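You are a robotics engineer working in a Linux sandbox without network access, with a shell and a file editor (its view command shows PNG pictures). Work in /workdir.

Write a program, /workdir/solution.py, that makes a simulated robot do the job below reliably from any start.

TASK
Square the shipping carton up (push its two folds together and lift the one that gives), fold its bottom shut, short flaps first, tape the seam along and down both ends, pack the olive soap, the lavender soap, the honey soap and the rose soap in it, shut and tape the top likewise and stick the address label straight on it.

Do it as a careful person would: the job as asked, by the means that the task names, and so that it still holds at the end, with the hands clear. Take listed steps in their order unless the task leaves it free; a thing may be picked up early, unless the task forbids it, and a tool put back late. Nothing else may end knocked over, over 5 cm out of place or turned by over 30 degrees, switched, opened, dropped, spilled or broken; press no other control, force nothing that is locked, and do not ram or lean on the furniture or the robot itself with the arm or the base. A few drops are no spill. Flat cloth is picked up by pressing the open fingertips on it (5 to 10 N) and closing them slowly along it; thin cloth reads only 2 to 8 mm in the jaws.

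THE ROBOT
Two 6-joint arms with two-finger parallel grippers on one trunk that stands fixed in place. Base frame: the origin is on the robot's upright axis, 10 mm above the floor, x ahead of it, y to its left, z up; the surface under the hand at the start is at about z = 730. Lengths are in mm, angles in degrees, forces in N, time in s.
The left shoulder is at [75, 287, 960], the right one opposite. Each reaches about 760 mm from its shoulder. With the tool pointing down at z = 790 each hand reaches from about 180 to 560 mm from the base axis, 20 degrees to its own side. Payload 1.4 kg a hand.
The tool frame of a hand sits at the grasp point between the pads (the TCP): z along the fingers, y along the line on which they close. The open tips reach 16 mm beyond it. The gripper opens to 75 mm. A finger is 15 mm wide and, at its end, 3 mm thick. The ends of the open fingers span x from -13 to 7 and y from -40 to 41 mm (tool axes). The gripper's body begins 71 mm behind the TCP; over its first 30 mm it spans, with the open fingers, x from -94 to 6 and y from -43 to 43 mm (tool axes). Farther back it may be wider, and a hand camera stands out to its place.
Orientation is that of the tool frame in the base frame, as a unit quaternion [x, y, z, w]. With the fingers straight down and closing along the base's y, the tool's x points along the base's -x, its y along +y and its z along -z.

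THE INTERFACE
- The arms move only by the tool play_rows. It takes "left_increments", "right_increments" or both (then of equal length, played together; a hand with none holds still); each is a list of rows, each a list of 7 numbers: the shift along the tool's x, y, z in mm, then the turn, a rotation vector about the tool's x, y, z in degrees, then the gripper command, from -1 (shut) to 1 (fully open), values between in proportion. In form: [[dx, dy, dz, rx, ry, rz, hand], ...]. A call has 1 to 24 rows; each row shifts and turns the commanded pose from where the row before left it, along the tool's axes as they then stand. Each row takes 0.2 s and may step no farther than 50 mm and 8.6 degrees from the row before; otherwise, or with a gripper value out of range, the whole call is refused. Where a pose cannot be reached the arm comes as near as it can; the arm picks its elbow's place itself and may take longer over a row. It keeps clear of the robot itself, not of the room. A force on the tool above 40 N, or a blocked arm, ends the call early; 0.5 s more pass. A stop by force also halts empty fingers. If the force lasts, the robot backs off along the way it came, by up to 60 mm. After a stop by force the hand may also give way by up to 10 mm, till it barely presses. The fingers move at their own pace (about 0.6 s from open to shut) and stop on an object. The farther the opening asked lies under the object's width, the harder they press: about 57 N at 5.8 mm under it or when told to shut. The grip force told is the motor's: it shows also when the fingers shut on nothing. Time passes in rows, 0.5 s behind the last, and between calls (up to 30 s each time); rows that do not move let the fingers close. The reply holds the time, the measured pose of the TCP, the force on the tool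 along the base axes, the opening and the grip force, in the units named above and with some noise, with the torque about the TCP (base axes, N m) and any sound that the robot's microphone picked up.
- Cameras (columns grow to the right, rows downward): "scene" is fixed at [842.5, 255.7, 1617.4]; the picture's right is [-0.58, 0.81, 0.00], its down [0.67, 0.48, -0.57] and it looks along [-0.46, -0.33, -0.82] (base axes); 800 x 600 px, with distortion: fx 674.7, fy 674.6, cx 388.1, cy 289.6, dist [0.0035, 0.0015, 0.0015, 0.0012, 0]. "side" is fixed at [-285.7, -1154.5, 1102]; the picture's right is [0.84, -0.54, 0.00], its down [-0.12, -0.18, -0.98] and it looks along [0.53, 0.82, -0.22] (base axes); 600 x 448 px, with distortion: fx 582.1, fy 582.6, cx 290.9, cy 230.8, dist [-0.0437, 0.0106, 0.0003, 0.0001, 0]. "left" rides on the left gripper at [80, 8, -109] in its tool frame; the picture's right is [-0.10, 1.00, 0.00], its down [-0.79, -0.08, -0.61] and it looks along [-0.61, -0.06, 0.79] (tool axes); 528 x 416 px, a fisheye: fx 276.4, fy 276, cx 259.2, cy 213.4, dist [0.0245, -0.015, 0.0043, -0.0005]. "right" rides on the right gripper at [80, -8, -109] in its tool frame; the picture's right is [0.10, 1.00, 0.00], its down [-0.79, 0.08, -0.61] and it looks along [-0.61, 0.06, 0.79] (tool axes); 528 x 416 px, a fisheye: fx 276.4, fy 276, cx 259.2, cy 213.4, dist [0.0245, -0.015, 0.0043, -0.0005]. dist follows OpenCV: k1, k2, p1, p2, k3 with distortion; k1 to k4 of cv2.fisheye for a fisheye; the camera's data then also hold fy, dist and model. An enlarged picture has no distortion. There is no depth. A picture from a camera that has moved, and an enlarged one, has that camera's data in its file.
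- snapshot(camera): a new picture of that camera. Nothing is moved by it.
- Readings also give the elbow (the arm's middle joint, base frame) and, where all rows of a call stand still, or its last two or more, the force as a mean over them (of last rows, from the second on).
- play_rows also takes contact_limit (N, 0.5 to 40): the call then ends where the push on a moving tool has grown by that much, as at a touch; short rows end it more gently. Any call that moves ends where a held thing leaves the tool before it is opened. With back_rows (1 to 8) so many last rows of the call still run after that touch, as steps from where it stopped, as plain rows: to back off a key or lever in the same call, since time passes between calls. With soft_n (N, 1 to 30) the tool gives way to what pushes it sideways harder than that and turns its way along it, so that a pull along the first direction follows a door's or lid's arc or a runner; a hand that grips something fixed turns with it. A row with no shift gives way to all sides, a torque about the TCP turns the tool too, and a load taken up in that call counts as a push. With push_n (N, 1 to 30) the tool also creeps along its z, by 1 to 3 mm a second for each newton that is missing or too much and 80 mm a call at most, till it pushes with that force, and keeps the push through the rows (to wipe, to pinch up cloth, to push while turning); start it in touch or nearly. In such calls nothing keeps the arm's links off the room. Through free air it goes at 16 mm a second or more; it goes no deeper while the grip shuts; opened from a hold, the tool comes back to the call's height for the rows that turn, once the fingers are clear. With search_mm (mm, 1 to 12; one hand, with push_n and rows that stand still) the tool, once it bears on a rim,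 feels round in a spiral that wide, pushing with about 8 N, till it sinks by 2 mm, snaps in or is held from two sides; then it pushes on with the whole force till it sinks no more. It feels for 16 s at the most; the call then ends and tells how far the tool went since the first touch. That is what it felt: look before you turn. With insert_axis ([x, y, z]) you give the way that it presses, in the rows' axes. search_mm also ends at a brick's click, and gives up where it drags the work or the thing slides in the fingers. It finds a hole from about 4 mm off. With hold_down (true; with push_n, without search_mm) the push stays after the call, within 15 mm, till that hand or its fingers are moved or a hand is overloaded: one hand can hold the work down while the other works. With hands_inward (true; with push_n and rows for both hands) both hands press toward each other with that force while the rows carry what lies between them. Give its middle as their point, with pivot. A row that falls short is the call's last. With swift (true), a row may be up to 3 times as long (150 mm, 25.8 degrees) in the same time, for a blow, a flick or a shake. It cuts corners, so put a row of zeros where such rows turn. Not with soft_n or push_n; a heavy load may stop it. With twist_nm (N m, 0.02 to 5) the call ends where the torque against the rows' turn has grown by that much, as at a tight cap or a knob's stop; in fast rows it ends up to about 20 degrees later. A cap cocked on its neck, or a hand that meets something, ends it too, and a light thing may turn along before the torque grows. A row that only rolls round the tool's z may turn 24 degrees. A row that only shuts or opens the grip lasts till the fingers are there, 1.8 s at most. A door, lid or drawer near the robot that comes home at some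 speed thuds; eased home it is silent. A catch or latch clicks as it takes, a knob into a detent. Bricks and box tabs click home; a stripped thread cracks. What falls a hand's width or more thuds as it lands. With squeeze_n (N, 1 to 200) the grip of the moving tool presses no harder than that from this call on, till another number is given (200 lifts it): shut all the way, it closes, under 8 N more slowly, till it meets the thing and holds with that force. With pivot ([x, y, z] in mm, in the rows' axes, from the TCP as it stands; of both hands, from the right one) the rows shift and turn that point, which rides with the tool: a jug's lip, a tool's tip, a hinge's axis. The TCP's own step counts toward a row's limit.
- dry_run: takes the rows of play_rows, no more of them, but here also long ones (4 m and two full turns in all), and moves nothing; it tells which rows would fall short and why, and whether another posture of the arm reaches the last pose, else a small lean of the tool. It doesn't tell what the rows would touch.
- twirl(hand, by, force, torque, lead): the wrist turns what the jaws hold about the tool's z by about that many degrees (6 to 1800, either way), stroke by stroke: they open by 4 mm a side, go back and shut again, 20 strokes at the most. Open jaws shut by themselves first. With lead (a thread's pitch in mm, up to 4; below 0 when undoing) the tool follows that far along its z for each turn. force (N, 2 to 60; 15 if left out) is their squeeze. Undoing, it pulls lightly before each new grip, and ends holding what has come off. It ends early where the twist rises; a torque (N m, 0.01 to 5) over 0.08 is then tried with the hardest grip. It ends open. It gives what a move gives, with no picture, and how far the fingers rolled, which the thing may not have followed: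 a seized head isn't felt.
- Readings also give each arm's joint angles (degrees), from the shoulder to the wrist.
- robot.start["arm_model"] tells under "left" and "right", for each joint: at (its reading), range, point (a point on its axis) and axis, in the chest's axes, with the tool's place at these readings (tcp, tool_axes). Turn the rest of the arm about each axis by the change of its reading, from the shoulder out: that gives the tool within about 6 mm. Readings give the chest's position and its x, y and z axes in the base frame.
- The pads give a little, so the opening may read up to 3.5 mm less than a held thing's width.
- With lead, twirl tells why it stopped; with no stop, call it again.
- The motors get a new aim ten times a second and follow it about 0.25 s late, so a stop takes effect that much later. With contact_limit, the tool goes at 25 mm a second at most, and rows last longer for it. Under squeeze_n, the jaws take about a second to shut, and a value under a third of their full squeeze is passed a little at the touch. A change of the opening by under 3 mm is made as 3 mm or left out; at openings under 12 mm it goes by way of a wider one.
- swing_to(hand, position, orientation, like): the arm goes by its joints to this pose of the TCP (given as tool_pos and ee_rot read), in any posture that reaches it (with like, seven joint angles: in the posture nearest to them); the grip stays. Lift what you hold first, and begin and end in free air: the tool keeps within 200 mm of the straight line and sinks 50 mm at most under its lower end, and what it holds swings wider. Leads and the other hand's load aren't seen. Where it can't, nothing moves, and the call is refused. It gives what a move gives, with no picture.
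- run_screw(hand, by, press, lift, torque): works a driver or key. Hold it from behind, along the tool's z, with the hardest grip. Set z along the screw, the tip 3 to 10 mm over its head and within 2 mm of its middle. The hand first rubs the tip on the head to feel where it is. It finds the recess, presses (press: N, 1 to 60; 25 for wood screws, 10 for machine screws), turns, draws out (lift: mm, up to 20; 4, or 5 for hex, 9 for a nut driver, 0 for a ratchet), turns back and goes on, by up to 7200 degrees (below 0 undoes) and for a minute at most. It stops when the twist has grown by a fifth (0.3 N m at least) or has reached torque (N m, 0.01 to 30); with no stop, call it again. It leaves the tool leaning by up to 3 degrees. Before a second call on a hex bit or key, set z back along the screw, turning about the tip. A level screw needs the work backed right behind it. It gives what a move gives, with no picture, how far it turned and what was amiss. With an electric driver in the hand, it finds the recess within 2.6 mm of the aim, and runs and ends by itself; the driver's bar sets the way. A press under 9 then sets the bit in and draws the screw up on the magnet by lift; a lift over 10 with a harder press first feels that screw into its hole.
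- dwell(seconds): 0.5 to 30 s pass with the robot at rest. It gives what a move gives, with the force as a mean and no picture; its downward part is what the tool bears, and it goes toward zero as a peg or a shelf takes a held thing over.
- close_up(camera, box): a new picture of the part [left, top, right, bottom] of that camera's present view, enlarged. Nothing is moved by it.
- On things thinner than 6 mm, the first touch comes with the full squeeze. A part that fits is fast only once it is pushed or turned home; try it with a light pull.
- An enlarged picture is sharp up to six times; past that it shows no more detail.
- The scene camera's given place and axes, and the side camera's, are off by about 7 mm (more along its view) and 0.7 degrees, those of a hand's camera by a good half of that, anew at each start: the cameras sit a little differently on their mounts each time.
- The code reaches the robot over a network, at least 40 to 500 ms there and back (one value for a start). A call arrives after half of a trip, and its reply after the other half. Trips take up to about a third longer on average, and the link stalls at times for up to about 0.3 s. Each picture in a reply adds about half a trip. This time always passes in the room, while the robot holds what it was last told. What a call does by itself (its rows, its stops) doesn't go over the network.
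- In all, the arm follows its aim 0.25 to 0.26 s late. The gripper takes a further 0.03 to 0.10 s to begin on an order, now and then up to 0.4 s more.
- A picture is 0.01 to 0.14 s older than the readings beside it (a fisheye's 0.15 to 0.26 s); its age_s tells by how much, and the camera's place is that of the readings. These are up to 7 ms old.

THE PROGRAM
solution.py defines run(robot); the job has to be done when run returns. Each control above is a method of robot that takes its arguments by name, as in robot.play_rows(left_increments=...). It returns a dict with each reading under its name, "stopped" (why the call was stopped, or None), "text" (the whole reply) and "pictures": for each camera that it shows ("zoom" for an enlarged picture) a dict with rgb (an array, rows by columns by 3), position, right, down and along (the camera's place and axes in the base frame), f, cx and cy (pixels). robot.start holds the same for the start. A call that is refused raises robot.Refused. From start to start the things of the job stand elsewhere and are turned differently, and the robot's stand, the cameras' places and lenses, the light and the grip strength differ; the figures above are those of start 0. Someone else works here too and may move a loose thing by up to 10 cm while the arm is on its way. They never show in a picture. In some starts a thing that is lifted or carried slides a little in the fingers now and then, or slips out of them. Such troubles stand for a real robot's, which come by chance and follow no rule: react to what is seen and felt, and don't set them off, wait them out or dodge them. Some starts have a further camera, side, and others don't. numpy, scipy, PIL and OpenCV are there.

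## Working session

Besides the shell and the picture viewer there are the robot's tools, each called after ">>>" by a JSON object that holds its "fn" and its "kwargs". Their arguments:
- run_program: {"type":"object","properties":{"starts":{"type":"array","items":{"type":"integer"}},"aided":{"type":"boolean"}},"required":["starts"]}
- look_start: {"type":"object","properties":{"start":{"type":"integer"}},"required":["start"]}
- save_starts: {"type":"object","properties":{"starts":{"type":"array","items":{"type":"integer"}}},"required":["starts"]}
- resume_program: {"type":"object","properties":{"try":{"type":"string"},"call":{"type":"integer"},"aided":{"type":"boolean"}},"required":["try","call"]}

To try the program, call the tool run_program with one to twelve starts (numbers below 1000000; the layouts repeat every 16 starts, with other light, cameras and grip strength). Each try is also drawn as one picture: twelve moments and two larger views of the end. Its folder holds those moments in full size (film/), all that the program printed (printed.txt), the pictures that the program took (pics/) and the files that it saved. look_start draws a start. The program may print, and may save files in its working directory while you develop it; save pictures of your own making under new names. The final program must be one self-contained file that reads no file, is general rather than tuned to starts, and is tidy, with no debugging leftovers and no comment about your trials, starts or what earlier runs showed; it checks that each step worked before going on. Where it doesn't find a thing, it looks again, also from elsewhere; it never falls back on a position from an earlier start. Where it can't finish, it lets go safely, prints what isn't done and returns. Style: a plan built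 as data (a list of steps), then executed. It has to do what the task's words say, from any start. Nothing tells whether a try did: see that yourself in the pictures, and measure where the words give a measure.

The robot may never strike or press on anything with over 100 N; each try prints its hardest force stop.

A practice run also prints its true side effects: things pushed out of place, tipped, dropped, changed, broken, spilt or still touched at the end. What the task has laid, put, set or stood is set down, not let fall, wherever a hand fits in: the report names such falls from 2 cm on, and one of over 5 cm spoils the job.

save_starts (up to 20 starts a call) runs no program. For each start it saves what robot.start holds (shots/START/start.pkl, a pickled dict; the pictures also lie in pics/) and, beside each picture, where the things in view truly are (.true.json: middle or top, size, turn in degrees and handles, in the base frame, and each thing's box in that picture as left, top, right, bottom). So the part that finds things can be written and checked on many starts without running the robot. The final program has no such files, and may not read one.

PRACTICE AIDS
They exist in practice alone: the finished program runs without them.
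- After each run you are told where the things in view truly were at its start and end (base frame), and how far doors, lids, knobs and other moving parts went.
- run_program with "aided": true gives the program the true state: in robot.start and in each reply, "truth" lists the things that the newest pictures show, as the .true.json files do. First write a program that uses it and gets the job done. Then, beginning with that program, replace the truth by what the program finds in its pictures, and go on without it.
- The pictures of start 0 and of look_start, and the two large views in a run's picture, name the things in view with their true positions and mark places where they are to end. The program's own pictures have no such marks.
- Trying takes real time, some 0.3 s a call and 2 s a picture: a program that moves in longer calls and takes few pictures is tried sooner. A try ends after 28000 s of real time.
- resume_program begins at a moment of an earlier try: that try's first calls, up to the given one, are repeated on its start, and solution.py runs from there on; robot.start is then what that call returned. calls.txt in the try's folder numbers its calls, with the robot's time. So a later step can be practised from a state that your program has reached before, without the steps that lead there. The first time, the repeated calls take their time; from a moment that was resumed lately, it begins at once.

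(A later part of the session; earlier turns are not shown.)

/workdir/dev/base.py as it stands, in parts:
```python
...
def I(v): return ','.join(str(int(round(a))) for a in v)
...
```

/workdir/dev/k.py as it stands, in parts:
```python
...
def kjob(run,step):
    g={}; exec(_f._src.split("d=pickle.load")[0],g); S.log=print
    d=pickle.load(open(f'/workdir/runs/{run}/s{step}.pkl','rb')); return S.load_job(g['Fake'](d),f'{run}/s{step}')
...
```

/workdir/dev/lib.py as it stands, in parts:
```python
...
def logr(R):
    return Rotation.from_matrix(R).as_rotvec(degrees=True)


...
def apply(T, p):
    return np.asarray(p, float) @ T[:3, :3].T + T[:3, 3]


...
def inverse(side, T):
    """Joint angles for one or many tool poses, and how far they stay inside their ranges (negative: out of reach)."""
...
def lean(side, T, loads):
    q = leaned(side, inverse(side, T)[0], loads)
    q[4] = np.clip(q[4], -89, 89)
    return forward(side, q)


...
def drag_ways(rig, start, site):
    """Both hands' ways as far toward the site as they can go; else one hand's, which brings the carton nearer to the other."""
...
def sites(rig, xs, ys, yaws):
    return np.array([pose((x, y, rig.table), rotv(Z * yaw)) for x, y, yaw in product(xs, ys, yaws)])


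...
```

View /workdir/dev/m.png

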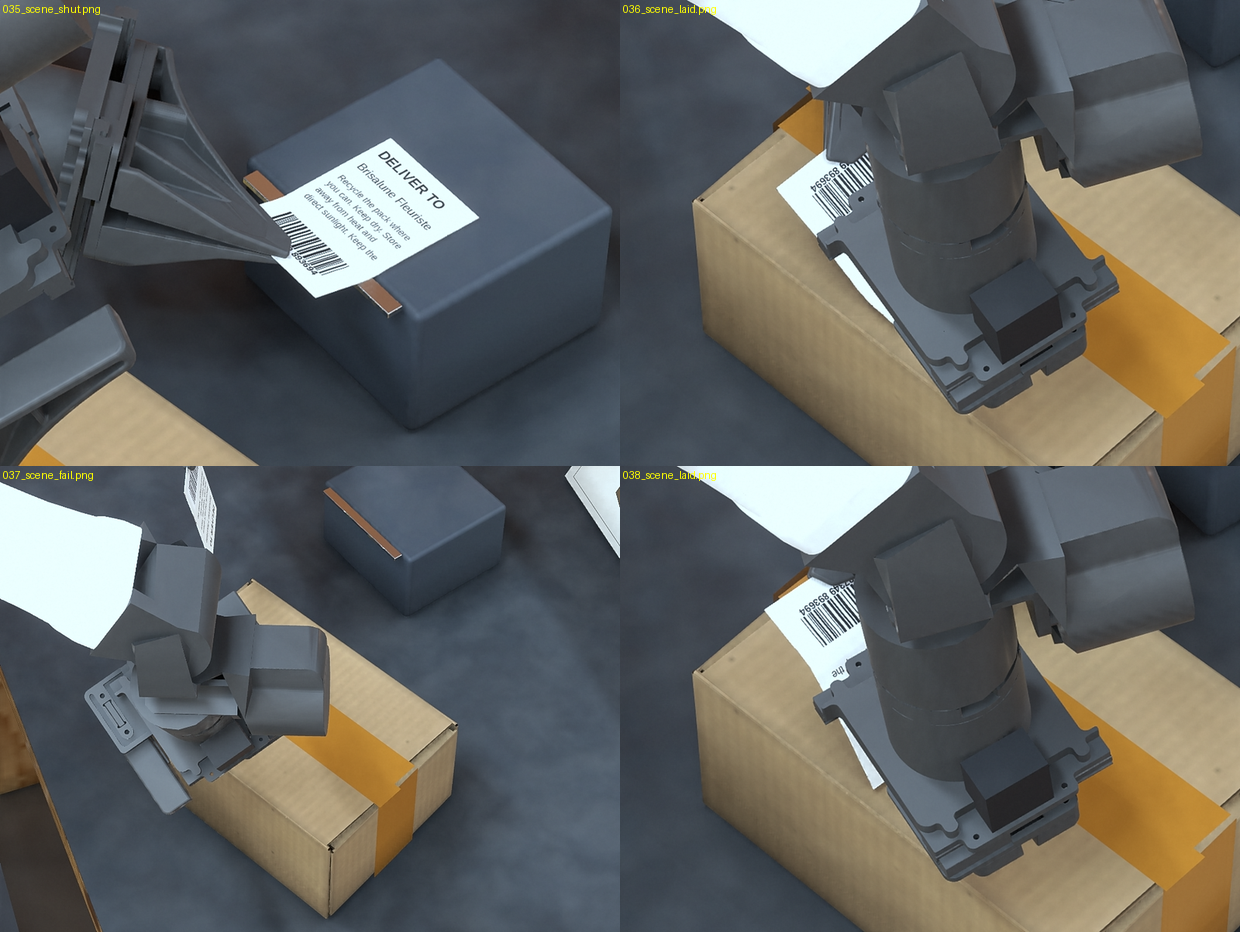

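```bash
cd /workdir; cat src/b_rig.py src/c_cal.py
```

```text
# ---------------------------------------------------------------- the robot

FELL_SHORT = r"(left|right) hand out of reach.*?row (\d+).*?short by ([\d.]+) mm and ([\d.]+) degrees"


def camera_pose(picture):
    R = np.column_stack([picture["right"], picture["down"], picture["along"]])
    return pose(picture["position"], Rotation.from_matrix(R).as_matrix())


class View:
    """A picture together with the place and lens of its camera."""

    def __init__(self, picture, place):
        self.rgb = np.ascontiguousarray(picture["rgb"])
        self.place = place
        self.focal = vec(picture["f"], picture.get("fy", picture["f"]))
        self.centre = vec(picture["cx"], picture["cy"])
        self.fisheye = picture.get("model") == "fisheye"
        self.dist = picture.get("dist")

    def stretch(self, t):
        k = self.dist
        return 1 + t**2 * (k[0] + t**2 * (k[1] + t**2 * (k[2] + t**2 * k[3])))

    def project(self, points):
        p = apply(inv(self.place), points)
        if self.fisheye:
            r = np.maximum(np.hypot(p[..., 0], p[..., 1]), 1e-9)
            t = np.minimum(np.arctan2(r, p[..., 2]), 1.7)
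            scale = t * self.stretch(t) / r
        else:
            scale = 1 / np.maximum(p[..., 2], 1.0)
        return p[..., :2] * scale[..., None] * self.focal + self.centre

    def own_rays(self, pixels):
        a = (np.asarray(pixels, float) - self.centre) / self.focal
        r = np.maximum(np.linalg.norm(a, axis=-1, keepdims=True), 1e-9)
        t = np.arctan(r)
        if self.fisheye:
            for _ in range(8):
                t = r / self.stretch(t)
        return np.concatenate([a / r * np.sin(t), np.cos(t)], axis=-1)

    def rays(self, pixels):
        return self.own_rays(pixels) @ self.place[:3, :3].T

    def sample(self, points, image=None):
        """Colours (or another layer's values) seen at a 2-D array of points; zero outside the picture."""
        uv = self.project(points).astype(np.float32)
        return cv2.remap(self.rgb if image is None else image, uv[..., 0], uv[..., 1], cv2.INTER_LINEAR)


class Hand:
    """One arm: what it was last told, and how its true pose differs from the motors' readings."""

    def __init__(self, side, reading):
        self.side = side
        ZERO_ERRORS[side] = np.zeros(6)
        self.mount = None
        self.mount_error = self.base_error = np.eye(4)
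        self.note(reading)
        self.aim, self.astray = self.read, False
        self.pressing_at = None
        self.opening = self.width
        self.release()

    def take(self, name, held, weight, middle, balls):
        """Note a thing in the fingers: its pose in the tool's axes, and its weight, middle and bulk in its own."""
        self.holds, self.held = name, held
        self.burden = (weight * Z, apply(held, middle))
        self.load = np.c_[apply(held, balls[:, :3]), balls[:, 3]]

    def release(self):
        self.take(None, np.eye(4), 0, TIP, NO_LOAD)

    def note(self, reading):
        side = self.side
        self.joints = joints_read(side, reading)
        self.read = forward(side, self.joints)
        self.read[:3, 3] = reading[side + "_tool_pos"]
        self.force = vec(*reading.get(side + "_mean force", reading[side + "_wrist_force"]))
        self.width = reading[side + "_gripper_width"]

    def give_up_aim(self):
        self.aim, self.pressing_at, self.astray = self.read, None, True

    def row(self, A, B):
        step = inv(A) @ B
        return [float(v) for v in (*step[:3, 3], *logr(step[:3, :3]), np.clip(self.opening / 37.5 - 1, -1, 1))]

    def to_true(self, T):
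        q = inverse(self.side, T)[0]
        return self.base_error @ forward(self.side, q + ZERO_ERRORS[self.side] + sag(self.side, q))

    def to_read(self, T):
        q = inverse(self.side, inv(self.base_error) @ T)[0] - ZERO_ERRORS[self.side]
        return forward(self.side, np.clip(q - sag(self.side, q), JOINT_LOW - 1, JOINT_HIGH + 1))

    @property
    def pose(self):
        return self.to_true(self.read)

    @property
    def goal(self):
        return self.to_true(self.aim) if self.pressing_at is None else self.pressing_at


class Rig:
    """Moves the hands through true poses, round what is known to stand on the table, and takes pictures."""

    def __init__(self, robot):
        self.robot = robot
        self.hands = {side: Hand(side, robot.start) for side in SIDES}
        self.reply = robot.start
        self.table = 740.0
        self.things = {}

    def __getitem__(self, side):
        return self.hands[side]

    def note(self, reply, touch=False, moving=()):
        """Take in the readings. After a stop, the robot goes on from where the stopped hand is."""
        self.reply, stopped = reply, reply["stopped"]
        for hand in self.hands.values():
            hand.note(reply)
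        if stopped and not touch:
            for side in SIDES:
                self[side].astray = True
                if side in stopped or side in moving:
                    self[side].give_up_aim()
            raise Trouble(stopped)

    def solids(self, *without):
        return [BEAM, MAST] + [solid for name, own in self.things.items() if name not in without for solid in own]

    def room(self, side, *without, more=()):
        """What one hand has to keep clear of: the table, the things on it and the other arm."""
        other = self[OTHER[side]]
        return Room(self.table, self.solids(*without) + list(more), sweep(other.side, [other.pose], other.width, other.load))

    def move(self, paths, speed=150.0, spin=40.0, push=None, **options):
        """Take each hand through its poses (mm and degrees a second), exerting the forces in push on the way.

        Tells whether it ended at a touch that was asked for; any other stop is a trouble."""
        hands, ahead = [self[side] for side in paths], []
        for hand in hands:
            path = np.reshape(paths[hand.side], (-1, 4, 4))
            hand.pressing_at = path[-1]
            forces, at = (push or {}).get(hand.side, (np.zeros(3), TIP))
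            ahead.append([hand.to_read(lean(hand.side, T, [(F, at), hand.burden]))
                          for T, F in zip(path, np.broadcast_to(forces, (len(path), 3)))])
        ahead = [[own[min(k, len(own) - 1)] for own in ahead] for k in range(max(map(len, ahead)))]
        stuck = 0
        while ahead:
            aims = [[hand.aim for hand in hands]]
            for target in ahead:
                legs = list(zip(aims[-1], target))
                spans = np.array([apart(*leg) for leg in legs]) / (0.2 * min(speed, 240), 0.2 * min(spin, 42))
                n = max(1, math.ceil(spans.max() - 1e-6))
                aims += [[blend(*leg, (i + 1) / n) for leg in legs] for i in range(n)]
            done, short = self.play(hands, aims[:25], options)
            if self.reply["stopped"]:
                return True
            ahead = aims[done + 1:]
            if short:
                ahead, stuck = ahead[2:] or ahead[-1:], stuck + 1
            if stuck > 6:
                for hand in hands:
                    hand.pressing_at = hand.pose
                raise Trouble("an arm cannot follow its way")
        return False

    def play(self, hands, aims, options):
        """One call. Tells how many rows were played, and whether the last of them fell short."""
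        parts = list(zip(*aims))
        rows = {hand.side + "_increments": [hand.row(A, B) for A, B in zip(part, part[1:])] for hand, part in zip(hands, parts)}
        self.note(self.robot.play_rows(**rows, **options), "contact_limit" in options, [hand.side for hand in hands])
        short = {side: rest for side, *rest in re.findall(FELL_SHORT, self.reply["text"])}
        done = max((int(row) for row, *_ in short.values()), default=len(aims) - 1)
        for hand, part in zip(hands, parts):
            hand.aim = part[done]
            if self.reply["stopped"]:
                hand.aim, hand.pressing_at = self.nearest(part, hand.read), None
            elif hand.side in short:
                missing = vec(*short[hand.side][1:]).sum() / (sum(apart(part[done - 1], part[done])) + 1e-6)
                hand.aim, hand.astray = blend(part[done], part[done - 1], min(missing, 1)), True
        return done, bool(short)

    @staticmethod
    def nearest(part, T):
        between = [blend(A, B, s) for A, B in zip(part, part[1:]) for s in np.linspace(0, 1, 12)]
        return min(between, key=lambda A: sum(apart(A, T)))

    def swing(self, goals, **options):
        """Go through the poses by the joints."""
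        stages = {side: inverse(side, np.array([self[side].goal, *np.reshape(T, (-1, 4, 4))]))[0]
                  for side, T in goals.items()}
        paths = {side: [] for side in goals}
        for k in range(min(map(len, stages.values())) - 1):
            n, worst = 1, 1.0
            while worst >= 1:
                n = math.ceil(n * worst)
                legs = {side: forward(side, np.linspace(q[k], q[k + 1], n + 1)) for side, q in stages.items()}
                worst = max((vec(*apart(A, B)) / (45, 8)).max() for leg in legs.values() for A, B in zip(leg, leg[1:]))
            for side, leg in legs.items():
                paths[side] += list(leg[1:])
        return self.move(paths, **{"speed": 240, "spin": 42, **options})

    def travel(self, side, T, *without):
        """Go to a pose in free air by a way that is clear."""
        hand = self[side]
        self.swing({side: self.room(side, *without).route(side, hand.goal, T, max(hand.opening, hand.width), hand.load)})
        if vec(*apart(hand.pose, T)) @ (1, 2) > 40:
            hand.give_up_aim()
            raise Trouble(f"the {side} hand has not got where it should")
        if hand.astray:
            with suppress(self.robot.Refused):
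                self.note(self.robot.swing_to(hand=side, position=hand.aim[:3, 3].tolist(), like=joints_told(side, hand.joints),
                                              orientation=Rotation.from_matrix(hand.aim[:3, :3]).as_quat().tolist()))
                hand.astray = False

    def feel_table(self, side, T):
        """Lower a hand that is over a pose in which it should just touch; tells how much higher it does."""
        hand = self[side]
        for believed in (1, 3, 6, 6):  # The joints' friction may feel like a touch.
            touched = self.move({side: shift(0, 0, -14) @ T}, speed=20, contact_limit=4)
            if not touched or hand.pose[2, 3] < T[2, 3] + believed:
                break
        return hand.pose[2, 3] - T[2, 3]

    def ease_off(self, *sides):
        self.move({side: self[side].goal for side in sides}, speed=80)

    def grip(self, openings, squeeze=200):
        for side, opening in openings.items():
            self[side].opening = opening
        rows = {side + "_increments": [self[side].row(np.eye(4), np.eye(4))] * 2 for side in openings}
        self.note(self.robot.play_rows(**rows, squeeze_n=squeeze))

    def rest(self, seconds=0.5):
        self.note(self.robot.dwell(seconds=seconds))

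    def look(self, side, box=None):
        if box is None:
            picture = self.robot.snapshot(camera=side)["pictures"][side]
        else:
            picture = self.robot.close_up(camera=side, box=[int(v) for v in box])["pictures"]["zoom"]
        hand = self[side]
        read = camera_pose(picture) @ inv(hand.mount)
        view = View(picture, hand.to_true(read) @ hand.mount @ hand.mount_error)
        view.side, view.read = side, read
        view.arms = {own.side: (own.joints, own.width, NO_LOAD if own.holds == "label" else own.load)
                     for own in self.hands.values()}
        return view


# ---------------------------------------------------------------- self-calibration

SURVEY_JOINTS = {
    "left": [(-20, -5, 75, 80, -25, -75), (-35, 0, 75, 75, -25, -110), (-25, 40, 75, 80, -20, -90),
             (-35, 0, 105, 70, 20, -75), (-30, -5, 140, 5, 25, -110), (-20, 20, 120, -10, -35, -85),
             (-20, 10, 120, 35, -55, -35), (-35, 40, 60, 80, 35, 15), (-30, 40, 70, 75, 20, 95),
             (-35, -5, 75, 75, 25, 110), (-25, 40, 65, 75, -35, 70), (-35, -5, 75, 80, -5, 35),
             (-35, -5, 130, 30, 35, 30), (-35, -5, 145, -15, 10, 100)],
    "right": [(5, 25, 70, 75, -25, 70), (-25, -30, 105, 80, 5, 90), (25, -15, 130, 65, -35, 90),
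              (-25, -20, 155, -5, 10, 100), (10, -25, 150, 10, 35, 95), (-35, 20, 120, 75, 55, 35),
              (20, -30, 145, 35, 25, 10), (20, 30, 90, 75, -15, -50), (35, 0, 140, 45, -65, -40),
              (-25, -25, 110, 75, -20, -100), (25, -35, 100, 70, -10, -105), (5, 20, 95, 65, 30, -90),
              (-35, -15, 130, 30, 10, -80), (15, -10, 155, -20, 5, -100)],
}
# An arm's errors, usual size and usual value: the joints' zeros, the camera's seat, the arm's own seat.
ERROR_SPREAD = vec(0.9, 0.6, 0.5, 1.8, 1.5, 2.2, 2.5, 2.5, 6.5, 0.3, 0.3, 0.3, 1.5, 1.5, 1.5, 0.2, 0.4, 0.01)
ERROR_MEAN = vec(0, 0.4, *[0] * 14, -0.67, 0)
PLAY_SPREAD = vec(0.14, 0.05, 0.05, 0.07, 0.08, 0.11)


def own_hand_mask(view, mount):
    """Pixels of a hand camera that are not taken up by that hand."""
    mask = np.full(view.rgb.shape[:2], 255, np.uint8)
    tool = view.place @ inv(mount)
    blocks = [[(x, y, z) for x, z in ((10, -66), (-100, -66), (10, -105), (-100, -105), (-5, -200), (-90, -200))
               for y in (a, a + 20)] for a in range(-90, 90, 20)]
    for s in (-1, 1):
        blocks.append([(x, s * y, z) for x, y, z in ((10, 33, 22), (10, 45, 22), (-16, 33, 22), (-16, 45, 22),
                                                     (0, 33, -75), (0, 85, -75), (-85, 33, -75), (-85, 85, -75))])
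    for block in blocks:
        cv2.fillConvexPoly(mask, cv2.convexHull(view.project(apply(tool, block)).astype(np.int32)), 0)
    v, u = np.indices(mask.shape)
    mask[np.hypot(u - view.centre[0], v - view.centre[1]) > 1.05 * view.focal[0]] = 0
    return mask


def features(view, mount):
    grey = cv2.cvtColor(view.rgb, cv2.COLOR_RGB2GRAY)
    points, marks = cv2.SIFT_create(1500, contrastThreshold=0.02).detectAndCompute(grey, own_hand_mask(view, mount))
    if len(points) < 2:
        return np.zeros((2, 3)), np.zeros((2, 128), np.float32)
    return view.own_rays(np.array([p.pt for p in points]) - 0.25), np.sqrt(marks / marks.sum(1, keepdims=True))


def match(first, second):
    likeness = first[1] @ second[1].T
    rows = np.arange(len(likeness))
    best = likeness.argmax(1)
    mutual = likeness.argmax(0)[best] == rows
    top = likeness[rows, best]
    likeness[rows, best] = 0
    good = mutual & (1 - top < 0.5 * (1 - likeness.max(1)))
    return first[0][good], second[0][best[good]]


def grid(xs, ys, z):
    return np.stack([*np.meshgrid(xs, ys, indexing="ij"), np.full((len(xs), len(ys)), float(z))], axis=-1)


def peak(scores):
    """Place of the highest score, to a fraction of a cell; None if it lies on the border."""
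    i, j = np.unravel_index(scores.argmax(), scores.shape)
    if not (0 < i < scores.shape[0] - 1 and 0 < j < scores.shape[1] - 1):
        return None
    fine = [(a - c) / (2 * (a - 2 * b + c) - 1e-9) for a, b, c in (scores[i - 1:i + 2, j], scores[i, j - 1:j + 2])]
    return vec(i, j) + fine


def table_matches(rig, views, height):
    """Patches of the bare table's mottling that two views have in common."""
    cell, half, reach = 2.5, 10, 8
    points = grid(np.arange(120, 900, cell), np.arange(-850, 650, cell), height)
    spots = [(i, j) for i in range(20, len(points) - 20, 14) for j in range(20, points.shape[1] - 20, 14)]
    grains, bare = [], []
    for view in views:
        rgb = view.sample(points).astype(np.float32)
        light = np.log(rgb.sum(2) + 15)
        grain = cv2.GaussianBlur(light, (0, 0), 0.8) - cv2.GaussianBlur(light, (0, 0), 3)
        away = points - view.place[:3, 3]
        plain = ((view.sample(points, own_hand_mask(view, rig[view.side].mount)) == 255) & (np.abs(grain) < 0.08)
                 & (rgb[..., 0] < 1.25 * rgb[..., 2]) & (np.hypot(away[..., 0], away[..., 1]) < -1.6 * away[..., 2]))
        grains.append(grain * plain)
        bare.append(cv2.erode(plain.astype(np.uint8), np.ones((2 * half + 5,) * 2)))
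    found = []
    for i, j in spots:
        seeing = [k for k in range(len(views)) if bare[k][i, j]]
        seeing.sort(key=lambda k: np.linalg.norm(views[k].place[:3, 3] - points[i, j]))
        for n, b in enumerate(seeing[1:]):
            a, wide = seeing[n // 2], half + reach
            scores = cv2.matchTemplate(grains[b][i - wide:i + wide + 1, j - wide:j + wide + 1],
                                       grains[a][i - half:i + half + 1, j - half:j + half + 1], cv2.TM_CCOEFF_NORMED)
            at = peak(scores)
            if at is not None and scores.max() > 0.55:
                ends = (points[i, j], points[i, j] + cell * np.append(at - reach, 0))
                found.append((a, b, *(unit(apply(inv(views[k].place), p))[None] for k, p in zip((a, b), ends))))
    return found


def stack_matches(pairs):
    first, second = (np.concatenate([np.full(len(p[2]), p[k]) for p in pairs]) for k in (0, 1))
    return first, second, np.concatenate([p[2] for p in pairs]), np.concatenate([p[3] for p in pairs])


def ray_misses(places, others, matches, height):
    """By how many pixels matched rays fail to meet: anywhere, or on the level of the given height."""
    A, B = places[matches[0]], others[matches[1]]
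    a, b = np.einsum("nij,nj->ni", A[:, :3, :3], matches[2]), np.einsum("nij,nj->ni", B[:, :3, :3], matches[3])
    base = A[:, :3, 3] - B[:, :3, 3]
    if height is None:
        na, nb = np.cross(base, a), np.cross(base, b)
        return (276 * (na * b).sum(1) / np.sqrt((na**2).sum(1) + (nb**2).sum(1) + 1e-9))[:, None]
    la, lb = (height - A[:, 2, 3:]) / a[:, 2:], (height - B[:, 2, 3:]) / b[:, 2:]
    return 276 * (base + a * la - b * lb)[:, :2] / np.hypot(la, lb)


def nudge(error):
    return pose(error[:3], rotv(error[3:]))


def about_base(side, error):
    return pose(ARM_BASE[side]) @ nudge(error) @ pose(-ARM_BASE[side])


def normal_equations(places, matches, height, scale):
    """Least squares for small moves of all cameras and of the table, with little weight on wide misses."""
    n = len(places)
    normal, pull = np.zeros((6 * n + 1,) * 2), np.zeros(6 * n + 1)
    nudged = [places @ nudge(0.01 * d) for d in np.eye(6)]
    miss = ray_misses(places, places, matches, height)
    moved = [ray_misses(P, places, matches, height) for P in nudged] + [ray_misses(places, P, matches, height) for P in nudged]
    moved.append(miss if height is None else ray_misses(places, places, matches, height + 0.01))
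    slopes = (np.stack(moved, axis=-1) - miss[..., None]) / 0.01
    weighted = 4 * slopes / (1 + (miss**2).sum(1) / scale**2)[:, None, None] ** (1 + (scale < 1))
    pair = matches[0] * n + matches[1]
    for p in np.unique(pair):
        own = np.r_[6 * (p // n) + np.arange(6), 6 * (p % n) + np.arange(6), 6 * n]
        w = weighted[pair == p].reshape(-1, 13).T
        normal[np.ix_(own, own)] += w @ slopes[pair == p].reshape(-1, 13)
        pull[own] += w @ miss[pair == p].ravel()
    return normal, pull


def calibrate(rig, views):
    """Find the arms' errors and the table's height that make all pictures agree. Tells by how many pixels they do."""
    n, height = len(views), rig.table
    found = [features(view, rig[view.side].mount) for view in views]
    pairs = [(i, j, *match(found[i], found[j])) for i in range(n) for j in range(i)]
    anywhere = stack_matches([(i, j, a[::1 + len(a) // 60], b[::1 + len(a) // 60]) for i, j, a, b in pairs if len(a) > 4])
    joints = [inverse(view.side, view.read)[0] for view in views]
    joints = [q + sag(view.side, q) for view, q in zip(views, joints)]
    usual = np.r_[ERROR_MEAN, ERROR_MEAN, np.zeros(6 * n + 1)]
    prior = 1 / np.r_[ERROR_SPREAD, ERROR_SPREAD, np.tile(PLAY_SPREAD, n), 30]**2

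    def place(k, e):
        side = views[k].side
        return about_base(side, e[12:]) @ forward(side, joints[k] + e[:6]) @ rig[side].mount @ nudge(e[6:12])

    def set_views(x):
        """Place the cameras; tells how they move with each unknown."""
        share = np.zeros((6 * n + 1, len(x)))
        share[-1, -1] = 1
        for k, view in enumerate(views):
            arm, play = 18 * SIDES.index(view.side) + np.arange(18), 36 + 6 * k + np.arange(6)
            errors = x[arm] + np.r_[x[play], np.zeros(12)]
            view.place = place(k, errors)
            moves = np.array([inv(view.place) @ place(k, errors + 0.01 * d) for d in np.eye(18)])
            slopes = np.c_[moves[:, :3, 3], logr(moves[:, :3, :3])].T / 0.01
            share[6 * k:6 * k + 6, arm], share[6 * k:6 * k + 6, play] = slopes, slopes[:, :6]
        return share

    x = usual
    share = set_views(x)
    for stage, scales in enumerate(((20, 12, 8, 5, 3, 2, 1, 1), (6, 3, 1.5, 1), (1, 0.9, 0.8))):
        on_table = stack_matches(table_matches(rig, views, height + x[-1])) if stage else None
        for scale in scales:
            places = np.array([view.place for view in views])
            parts = [normal_equations(places, anywhere, None, scale)]
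            parts += [normal_equations(places, on_table, height + x[-1], scale)] if stage else []
            normal, pull = map(sum, zip(*parts))
            x = x - np.linalg.solve(share.T @ normal @ share + np.diag(prior), share.T @ pull + prior * (x - usual))
            share = set_views(x)
    for side, errors in zip(SIDES, x[:36].reshape(2, 18)):
        ZERO_ERRORS[side] = errors[:6]
        rig[side].mount_error, rig[side].base_error = nudge(errors[6:12]), about_base(side, errors[12:])
        rig[side].pressing_at = None
    rig.table = height + x[-1]
    return np.median(np.abs(ray_misses(places, places, on_table, rig.table)))


def survey(rig):
    for side in SIDES:
        rig[side].mount = inv(rig[side].read) @ camera_pose(rig.robot.snapshot(camera=side)["pictures"][side])
    views = []
    for both in zip(*SURVEY_JOINTS.values()):
        rig.swing({side: forward(side, q) for side, q in zip(SIDES, both)})
        rig.rest()
        for side in SIDES:
            view = rig.look(side)
            view.seat = inv(rig[side].read) @ view.read @ rig[side].mount
            views.append(view)
    for side in SIDES:
        own = [view for view in views if view.side == side]
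        seats = np.array([view.seat for view in own])
        mount = pose(seats[:, :3, 3].mean(0), Rotation.from_matrix(seats[:, :3, :3]).mean().as_matrix())
        for view in own:
            view.read = view.read @ rig[side].mount @ inv(mount)
        rig[side].mount = mount
    return views, calibrate(rig, views)
```

```bash
cd /workdir; cat src/a_kin.py | sed -n 95,222p; cat dev/k.py
```

```text
def yaws_of(poses):
    return np.degrees(np.arctan2(poses[:, 1, 0], poses[:, 0, 0]))


def sn(angle):
    return math.sin(math.radians(angle))


def cs(angle):
    return math.cos(math.radians(angle))


def level(angle):
    return vec(cs(angle), sn(angle), 0)


def down(yaw=0.0):
    return axes(-Z, level(yaw + 90))


TIP = (0, 0, 16)


def touching(p, R, own=TIP):
    """The tool pose with these axes that has one of the tool's own points at p."""
    return pose(p - R @ vec(*own), R)


ARM_BASE = {"left": vec(60, 300, 960), "right": vec(60, -300, 960)}
LINKS = np.array([[20, 0, 0], [0, 0, 264], [-60, 0, 245], [0, 0, 74], [0, 0, 0], [44, 0, 166.3]], float)
JOINT_AXES = np.array([Z, Y, Y, Y, -X, Z])
JOINT_LOW = vec(-148, -88, 2, -88, -88, -118)
JOINT_HIGH = vec(148, 118, 175, 88, 88, 118)
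ZERO_ERRORS = {side: np.zeros(6) for side in SIDES}  # true less read joint angles; the calibration fills them in


def from_base(side, poses):
    return np.linalg.norm((poses[..., :3, 3] - ARM_BASE[side])[..., :2], axis=-1)


def joints_read(side, reading):
    q = reading[side + "_joint angles"]
    s = 1 if side == "right" else -1
    return vec(s * q[0], q[1], q[3], q[4], s * (90 - q[5]), s * q[6])


def joints_told(side, q):
    s = 1 if side == "right" else -1
    return [float(v) for v in (s * q[0], q[1], 0, q[2], q[3], 90 - s * q[4], s * q[5])]


def hinge(axis, angles):
    """Rotation matrices about one axis, for an array of angles in degrees."""
    a = np.radians(angles)[..., None, None]
    K = np.array([[0, -axis[2], axis[1]], [axis[2], 0, -axis[0]], [-axis[1], axis[0], 0]])
    return np.eye(3) + np.sin(a) * K + (1 - np.cos(a)) * (K @ K)


def chain(side, q):
    """Frames at the six joints (after their turn) and at the tool, for one or many sets of joint angles."""
    q = np.asarray(q, float)
    frames = np.tile(np.eye(4), (7, *q.shape[:-1], 1, 1))
    p, R = ARM_BASE[side], np.eye(3)
    for j in range(7):
        if j < 6:
            R = R @ hinge(JOINT_AXES[j], q[..., j])
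        frames[j, ..., :3, :3], frames[j, ..., :3, 3] = R, p
        p = p + R @ LINKS[min(j, 5)]
    return frames


def forward(side, q):
    return chain(side, q)[6]


def inverse(side, T):
    """Joint angles for one or many tool poses, and how far they stay inside their ranges (negative: out of reach)."""
    R = T[..., :3, :3]
    w = T[..., :3, 3] - R @ LINKS[5] - ARM_BASE[side]
    q1 = np.degrees(np.arctan2(w[..., 1], w[..., 0]))
    R = hinge(Z, -q1) @ R
    q5 = np.degrees(np.arcsin(np.clip(R[..., 1, 2], -1, 1)))
    pitch = (np.arctan2(R[..., 0, 2], R[..., 2, 2]) + 0.5) % (2 * np.pi) - 0.5
    r = np.hypot(w[..., 0], w[..., 1]) - 20 - 74 * np.sin(pitch)
    h = w[..., 2] - 74 * np.cos(pitch)
    d, a, b = np.hypot(r, h), 264.0, math.hypot(245, 60)
    bend = np.arccos(np.clip((d * d - a * a - b * b) / (2 * a * b), -1, 1))
    q2 = np.degrees(np.arctan2(r, h) - np.arctan2(b * np.sin(bend), a + b * np.cos(bend)))
    q3 = np.degrees(bend + math.atan2(60, 245))
    pitch = np.degrees(pitch)
    R = hinge(X, q5) @ hinge(Y, -pitch) @ R
    q = np.stack([q1, q2, q3, pitch - q2 - q3, q5, np.degrees(np.arctan2(R[..., 1, 0], R[..., 0, 0]))], axis=-1)
    read = q - ZERO_ERRORS[side]
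    return q, np.minimum(np.minimum(read - JOINT_LOW, JOINT_HIGH - read).min(-1), (a + b - d - 8) / 2)


LINK_MASS = vec(0.15, 1.47, 0.98, 0.47, 0.40, 0.75)
LINK_MIDDLE = np.array([[10, 0, 0], [0, 0, 132], [-54, 0, 122], [0, 0, 55], [-35, 0, 3], [0, 0, 75]], float)
JOINT_GIVE = vec(0, 0.03, 0.04, 0.28, 0.42, 0)
JOINT_PLAY = vec(0, 0, 0, 0.07, 0.07, 0)


def sag(side, q):
    """Degrees by which the joints yield to the arm's weight, unseen by the motors."""
    frames = chain(side, q)
    middles = np.array([apply(T, m) for T, m in zip(frames, LINK_MIDDLE)])
    torque = np.zeros(6)
    for j in range(6):
        arm = LINK_MASS[j:] @ (middles[j:] - frames[j][:3, 3])
        torque[j] = 9.81e-3 * vec(-arm[1], arm[0], 0) @ frames[j][:3, :3] @ JOINT_AXES[j]
    return JOINT_GIVE * torque + JOINT_PLAY * np.tanh(torque / 0.03)


JOINT_STIFFNESS = vec(260, 200, 280, 8.5, 9, 8)


def leaned(side, q, loads):
    """The joint angles to ask for so that the soft joints rest at q while the tool exerts forces at points of its own."""
    frames = chain(side, q)
    turning = np.einsum("j...ab,jb->j...a", frames[:6, ..., :3, :3], JOINT_AXES)
    torque = sum((np.cross(turning, frames[6, ..., :3, :] @ (*at, 1) - frames[:6, ..., :3, 3]) * force).sum(-1) for force, at in loads)
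    return q + np.degrees(np.moveaxis(torque, 0, -1) / 1000 / JOINT_STIFFNESS)


def lean(side, T, loads):
    q = leaned(side, inverse(side, T)[0], loads)
    q[4] = np.clip(q[4], -89, 89)
    return forward(side, q)
"""kjob(run,step): offline job from a kept state"""
import sys; sys.path.insert(0,'/workdir/dev')
from f import *
import f as _f
def kjob(run,step):
    g={}; exec(_f._src.split("d=pickle.load")[0],g); S.log=print
    d=pickle.load(open(f'/workdir/runs/{run}/s{step}.pkl','rb')); return S.load_job(g['Fake'](d),f'{run}/s{step}')
def nearest(side,T,opening=0,n=4):
    q=inverse(side,T)[0]; own=np.vstack([FINGERS,PALM]); p,r=placed(side,q,own); d=distance(p,[BEAM])-r
    print('q',I(q),*[f"{k-len(own)}:{I(p[k])}/{r[k]:.0f}={d[k]:.0f}" for k in np.argsort(d)[:n]])
import glob
def rjob(run,n):
    """offline job from a record"""
    g={}; exec(_f._src.split("d=pickle.load")[0],g); S.log=print
    d=pickle.load(open(glob.glob(f'/workdir/runs/{run}/rec_{n:04d}*')[0],'rb')); job=S.Job(S.Spy(g['Fake'](d))); rig=job.rig
    for h in SIDES: vars(rig[h]).update(d['hands'][h])
    S.ZERO_ERRORS.update(d['zero']); rig.table=d['table']; rig.things=d['things']; st=dict(d['state']); vars(job.scene).update(st.pop('scene')); vars(job).update(st); return job
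```

```bash
cd /workdir/dev; cat > t.py <<'E'
from k import *
job=kjob('095_start164',4); rig=job.rig
print('table',rig.table,'true',rig.robot.T['olive soap']['centre'][2]-16.5, 'zero',S.ZERO_ERRORS)
for h in S.SIDES: print(h,'mount',rig[h].mount_error[:3,3],S.logr(rig[h].mount_error[:3,:3]),'base',S.logr(rig[h].base_error[:3,:3]))
p=S.drag_ways(rig,job.lying,job.sites['square'])
for s,path in p.items():
    print(s)
    for T in path: print('  tip',S.I(S.apply(T,S.TIP)),'z',np.round(T[:3,2],2),'q',S.I(S.inverse(s,T)[0]), 'lean', S.I(S.apply(S.lean(s,T,[(-6*S.Z,S.TIP)]),S.TIP)-S.apply(T,S.TIP)))
print(job.lying, job.sites['square'])
E
OFFLINE=1 python3 t.py; sed -n 80,100p ../runs/095_start164/calls.txt | tr '\n' '|'; ls ../runs/095_start164/*.png | head; ls ../runs/095_start164/film
```

```text
table 747.9394971418708 true 746.5 zero {'left': array([-4. , -0.2, -0.4, -3.4,  4. ,  3.2]), 'right': array([-2.7, -0.1,  0.2,  3.5, -0.6,  3. ])}
left mount [-1.7 -2.2  2.6] [0.1 0.1 0.2] base [-0.3 -0.5 -0. ]
right mount [-4.2  0.1 -1.1] [-0.3 -0.1  0.1] base [ 0.2 -0.6 -0. ]
left
  tip 358,-32,804 z [-0.  -0.2 -1. ] q -49,43,81,47,-8,44 lean -4,4,-7
  tip 358,-32,759 z [-0.  -0.2 -1. ] q -49,48,84,40,-8,44 lean -4,4,-7
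  tip 360,-32,759 z [ 0.  -0.2 -1. ] q -48,48,83,39,-7,36 lean -4,4,-7
  tip 363,-35,759 z [ 0.1 -0.2 -1. ] q -48,49,82,39,-6,28 lean -4,4,-7
  tip 366,-41,759 z [ 0.1 -0.2 -1. ] q -48,50,80,39,-4,20 lean -4,5,-7
  tip 370,-49,759 z [ 0.1 -0.2 -1. ] q -49,52,76,40,-3,12 lean -4,5,-7
  tip 370,-49,804 z [ 0.1 -0.2 -1. ] q -49,48,73,48,-3,12 lean -4,4,-7
right
  tip 343,-301,807 z [ 0.1  0.1 -1. ] q -1,13,127,31,8,-28 lean -3,-1,-3
  tip 343,-301,762 z [ 0.1  0.1 -1. ] q -1,20,131,20,8,-28 lean -3,-1,-3
  tip 383,-301,762 z [ 0.1  0.2 -1. ] q -1,27,120,26,9,-35 lean -3,-1,-3
  tip 423,-299,762 z [ 0.1  0.2 -1. ] q 0,34,108,32,10,-43 lean -3,0,-4
  tip 463,-293,762 z [ 0.1  0.2 -1. ] q 1,41,95,39,11,-50 lean -3,0,-5
  tip 501,-286,762 z [ 0.1  0.2 -1. ] q 2,49,80,47,11,-57 lean -3,0,-6
  tip 501,-286,807 z [ 0.1  0.2 -1. ] q 2,45,76,55,11,-57 lean -2,0,-7
[[ -0.1   1.    0.  354.4]
 [ -1.   -0.1   0.  -91.7]
 [  0.    0.    1.  747.9]
 [  0.    0.    0.    1. ]] [[   0.4    0.9    0.   395. ]
 [  -0.9    0.4    0.  -100. ]
 [   0.     0.     1.   747.9]
 [   0.     0.     0.     1. ]]
80 166.1 s snapshot|81 167.9 s dwell|82 170.0 s play_rows|83 172.9 s play_rows|84 177.4 s play_rows|85 179.4 s play_rows|86 180.5 s play_rows|87 184.7 s play_rows|88 186.0 s play_rows|89 187.3 s play_rows|90 191.6 s play_rows|91 193.3 s play_rows|92 194.7 s dwell|93 195.1 s snapshot|94 199.9 s play_rows|95 201.7 s play_rows|96 203.1 s dwell|97 203.5 s snapshot|98 206.0 s play_rows|99 210.6 s play_rows|100 214.5 s play_rows|../runs/095_start164/000_scene_leave.png
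../runs/095_start164/001_scene_fail.png
../runs/095_start164/002_scene_fail.png
../runs/095_start164/film.png
00_0s.png
01_22s.png
02_51s.png
03_74s.png
04_137s.png
05_173s.png
06_230s.png
07_287s.png
08_356s.png
09_444s.png
10_582s.png
11_688s.png
```

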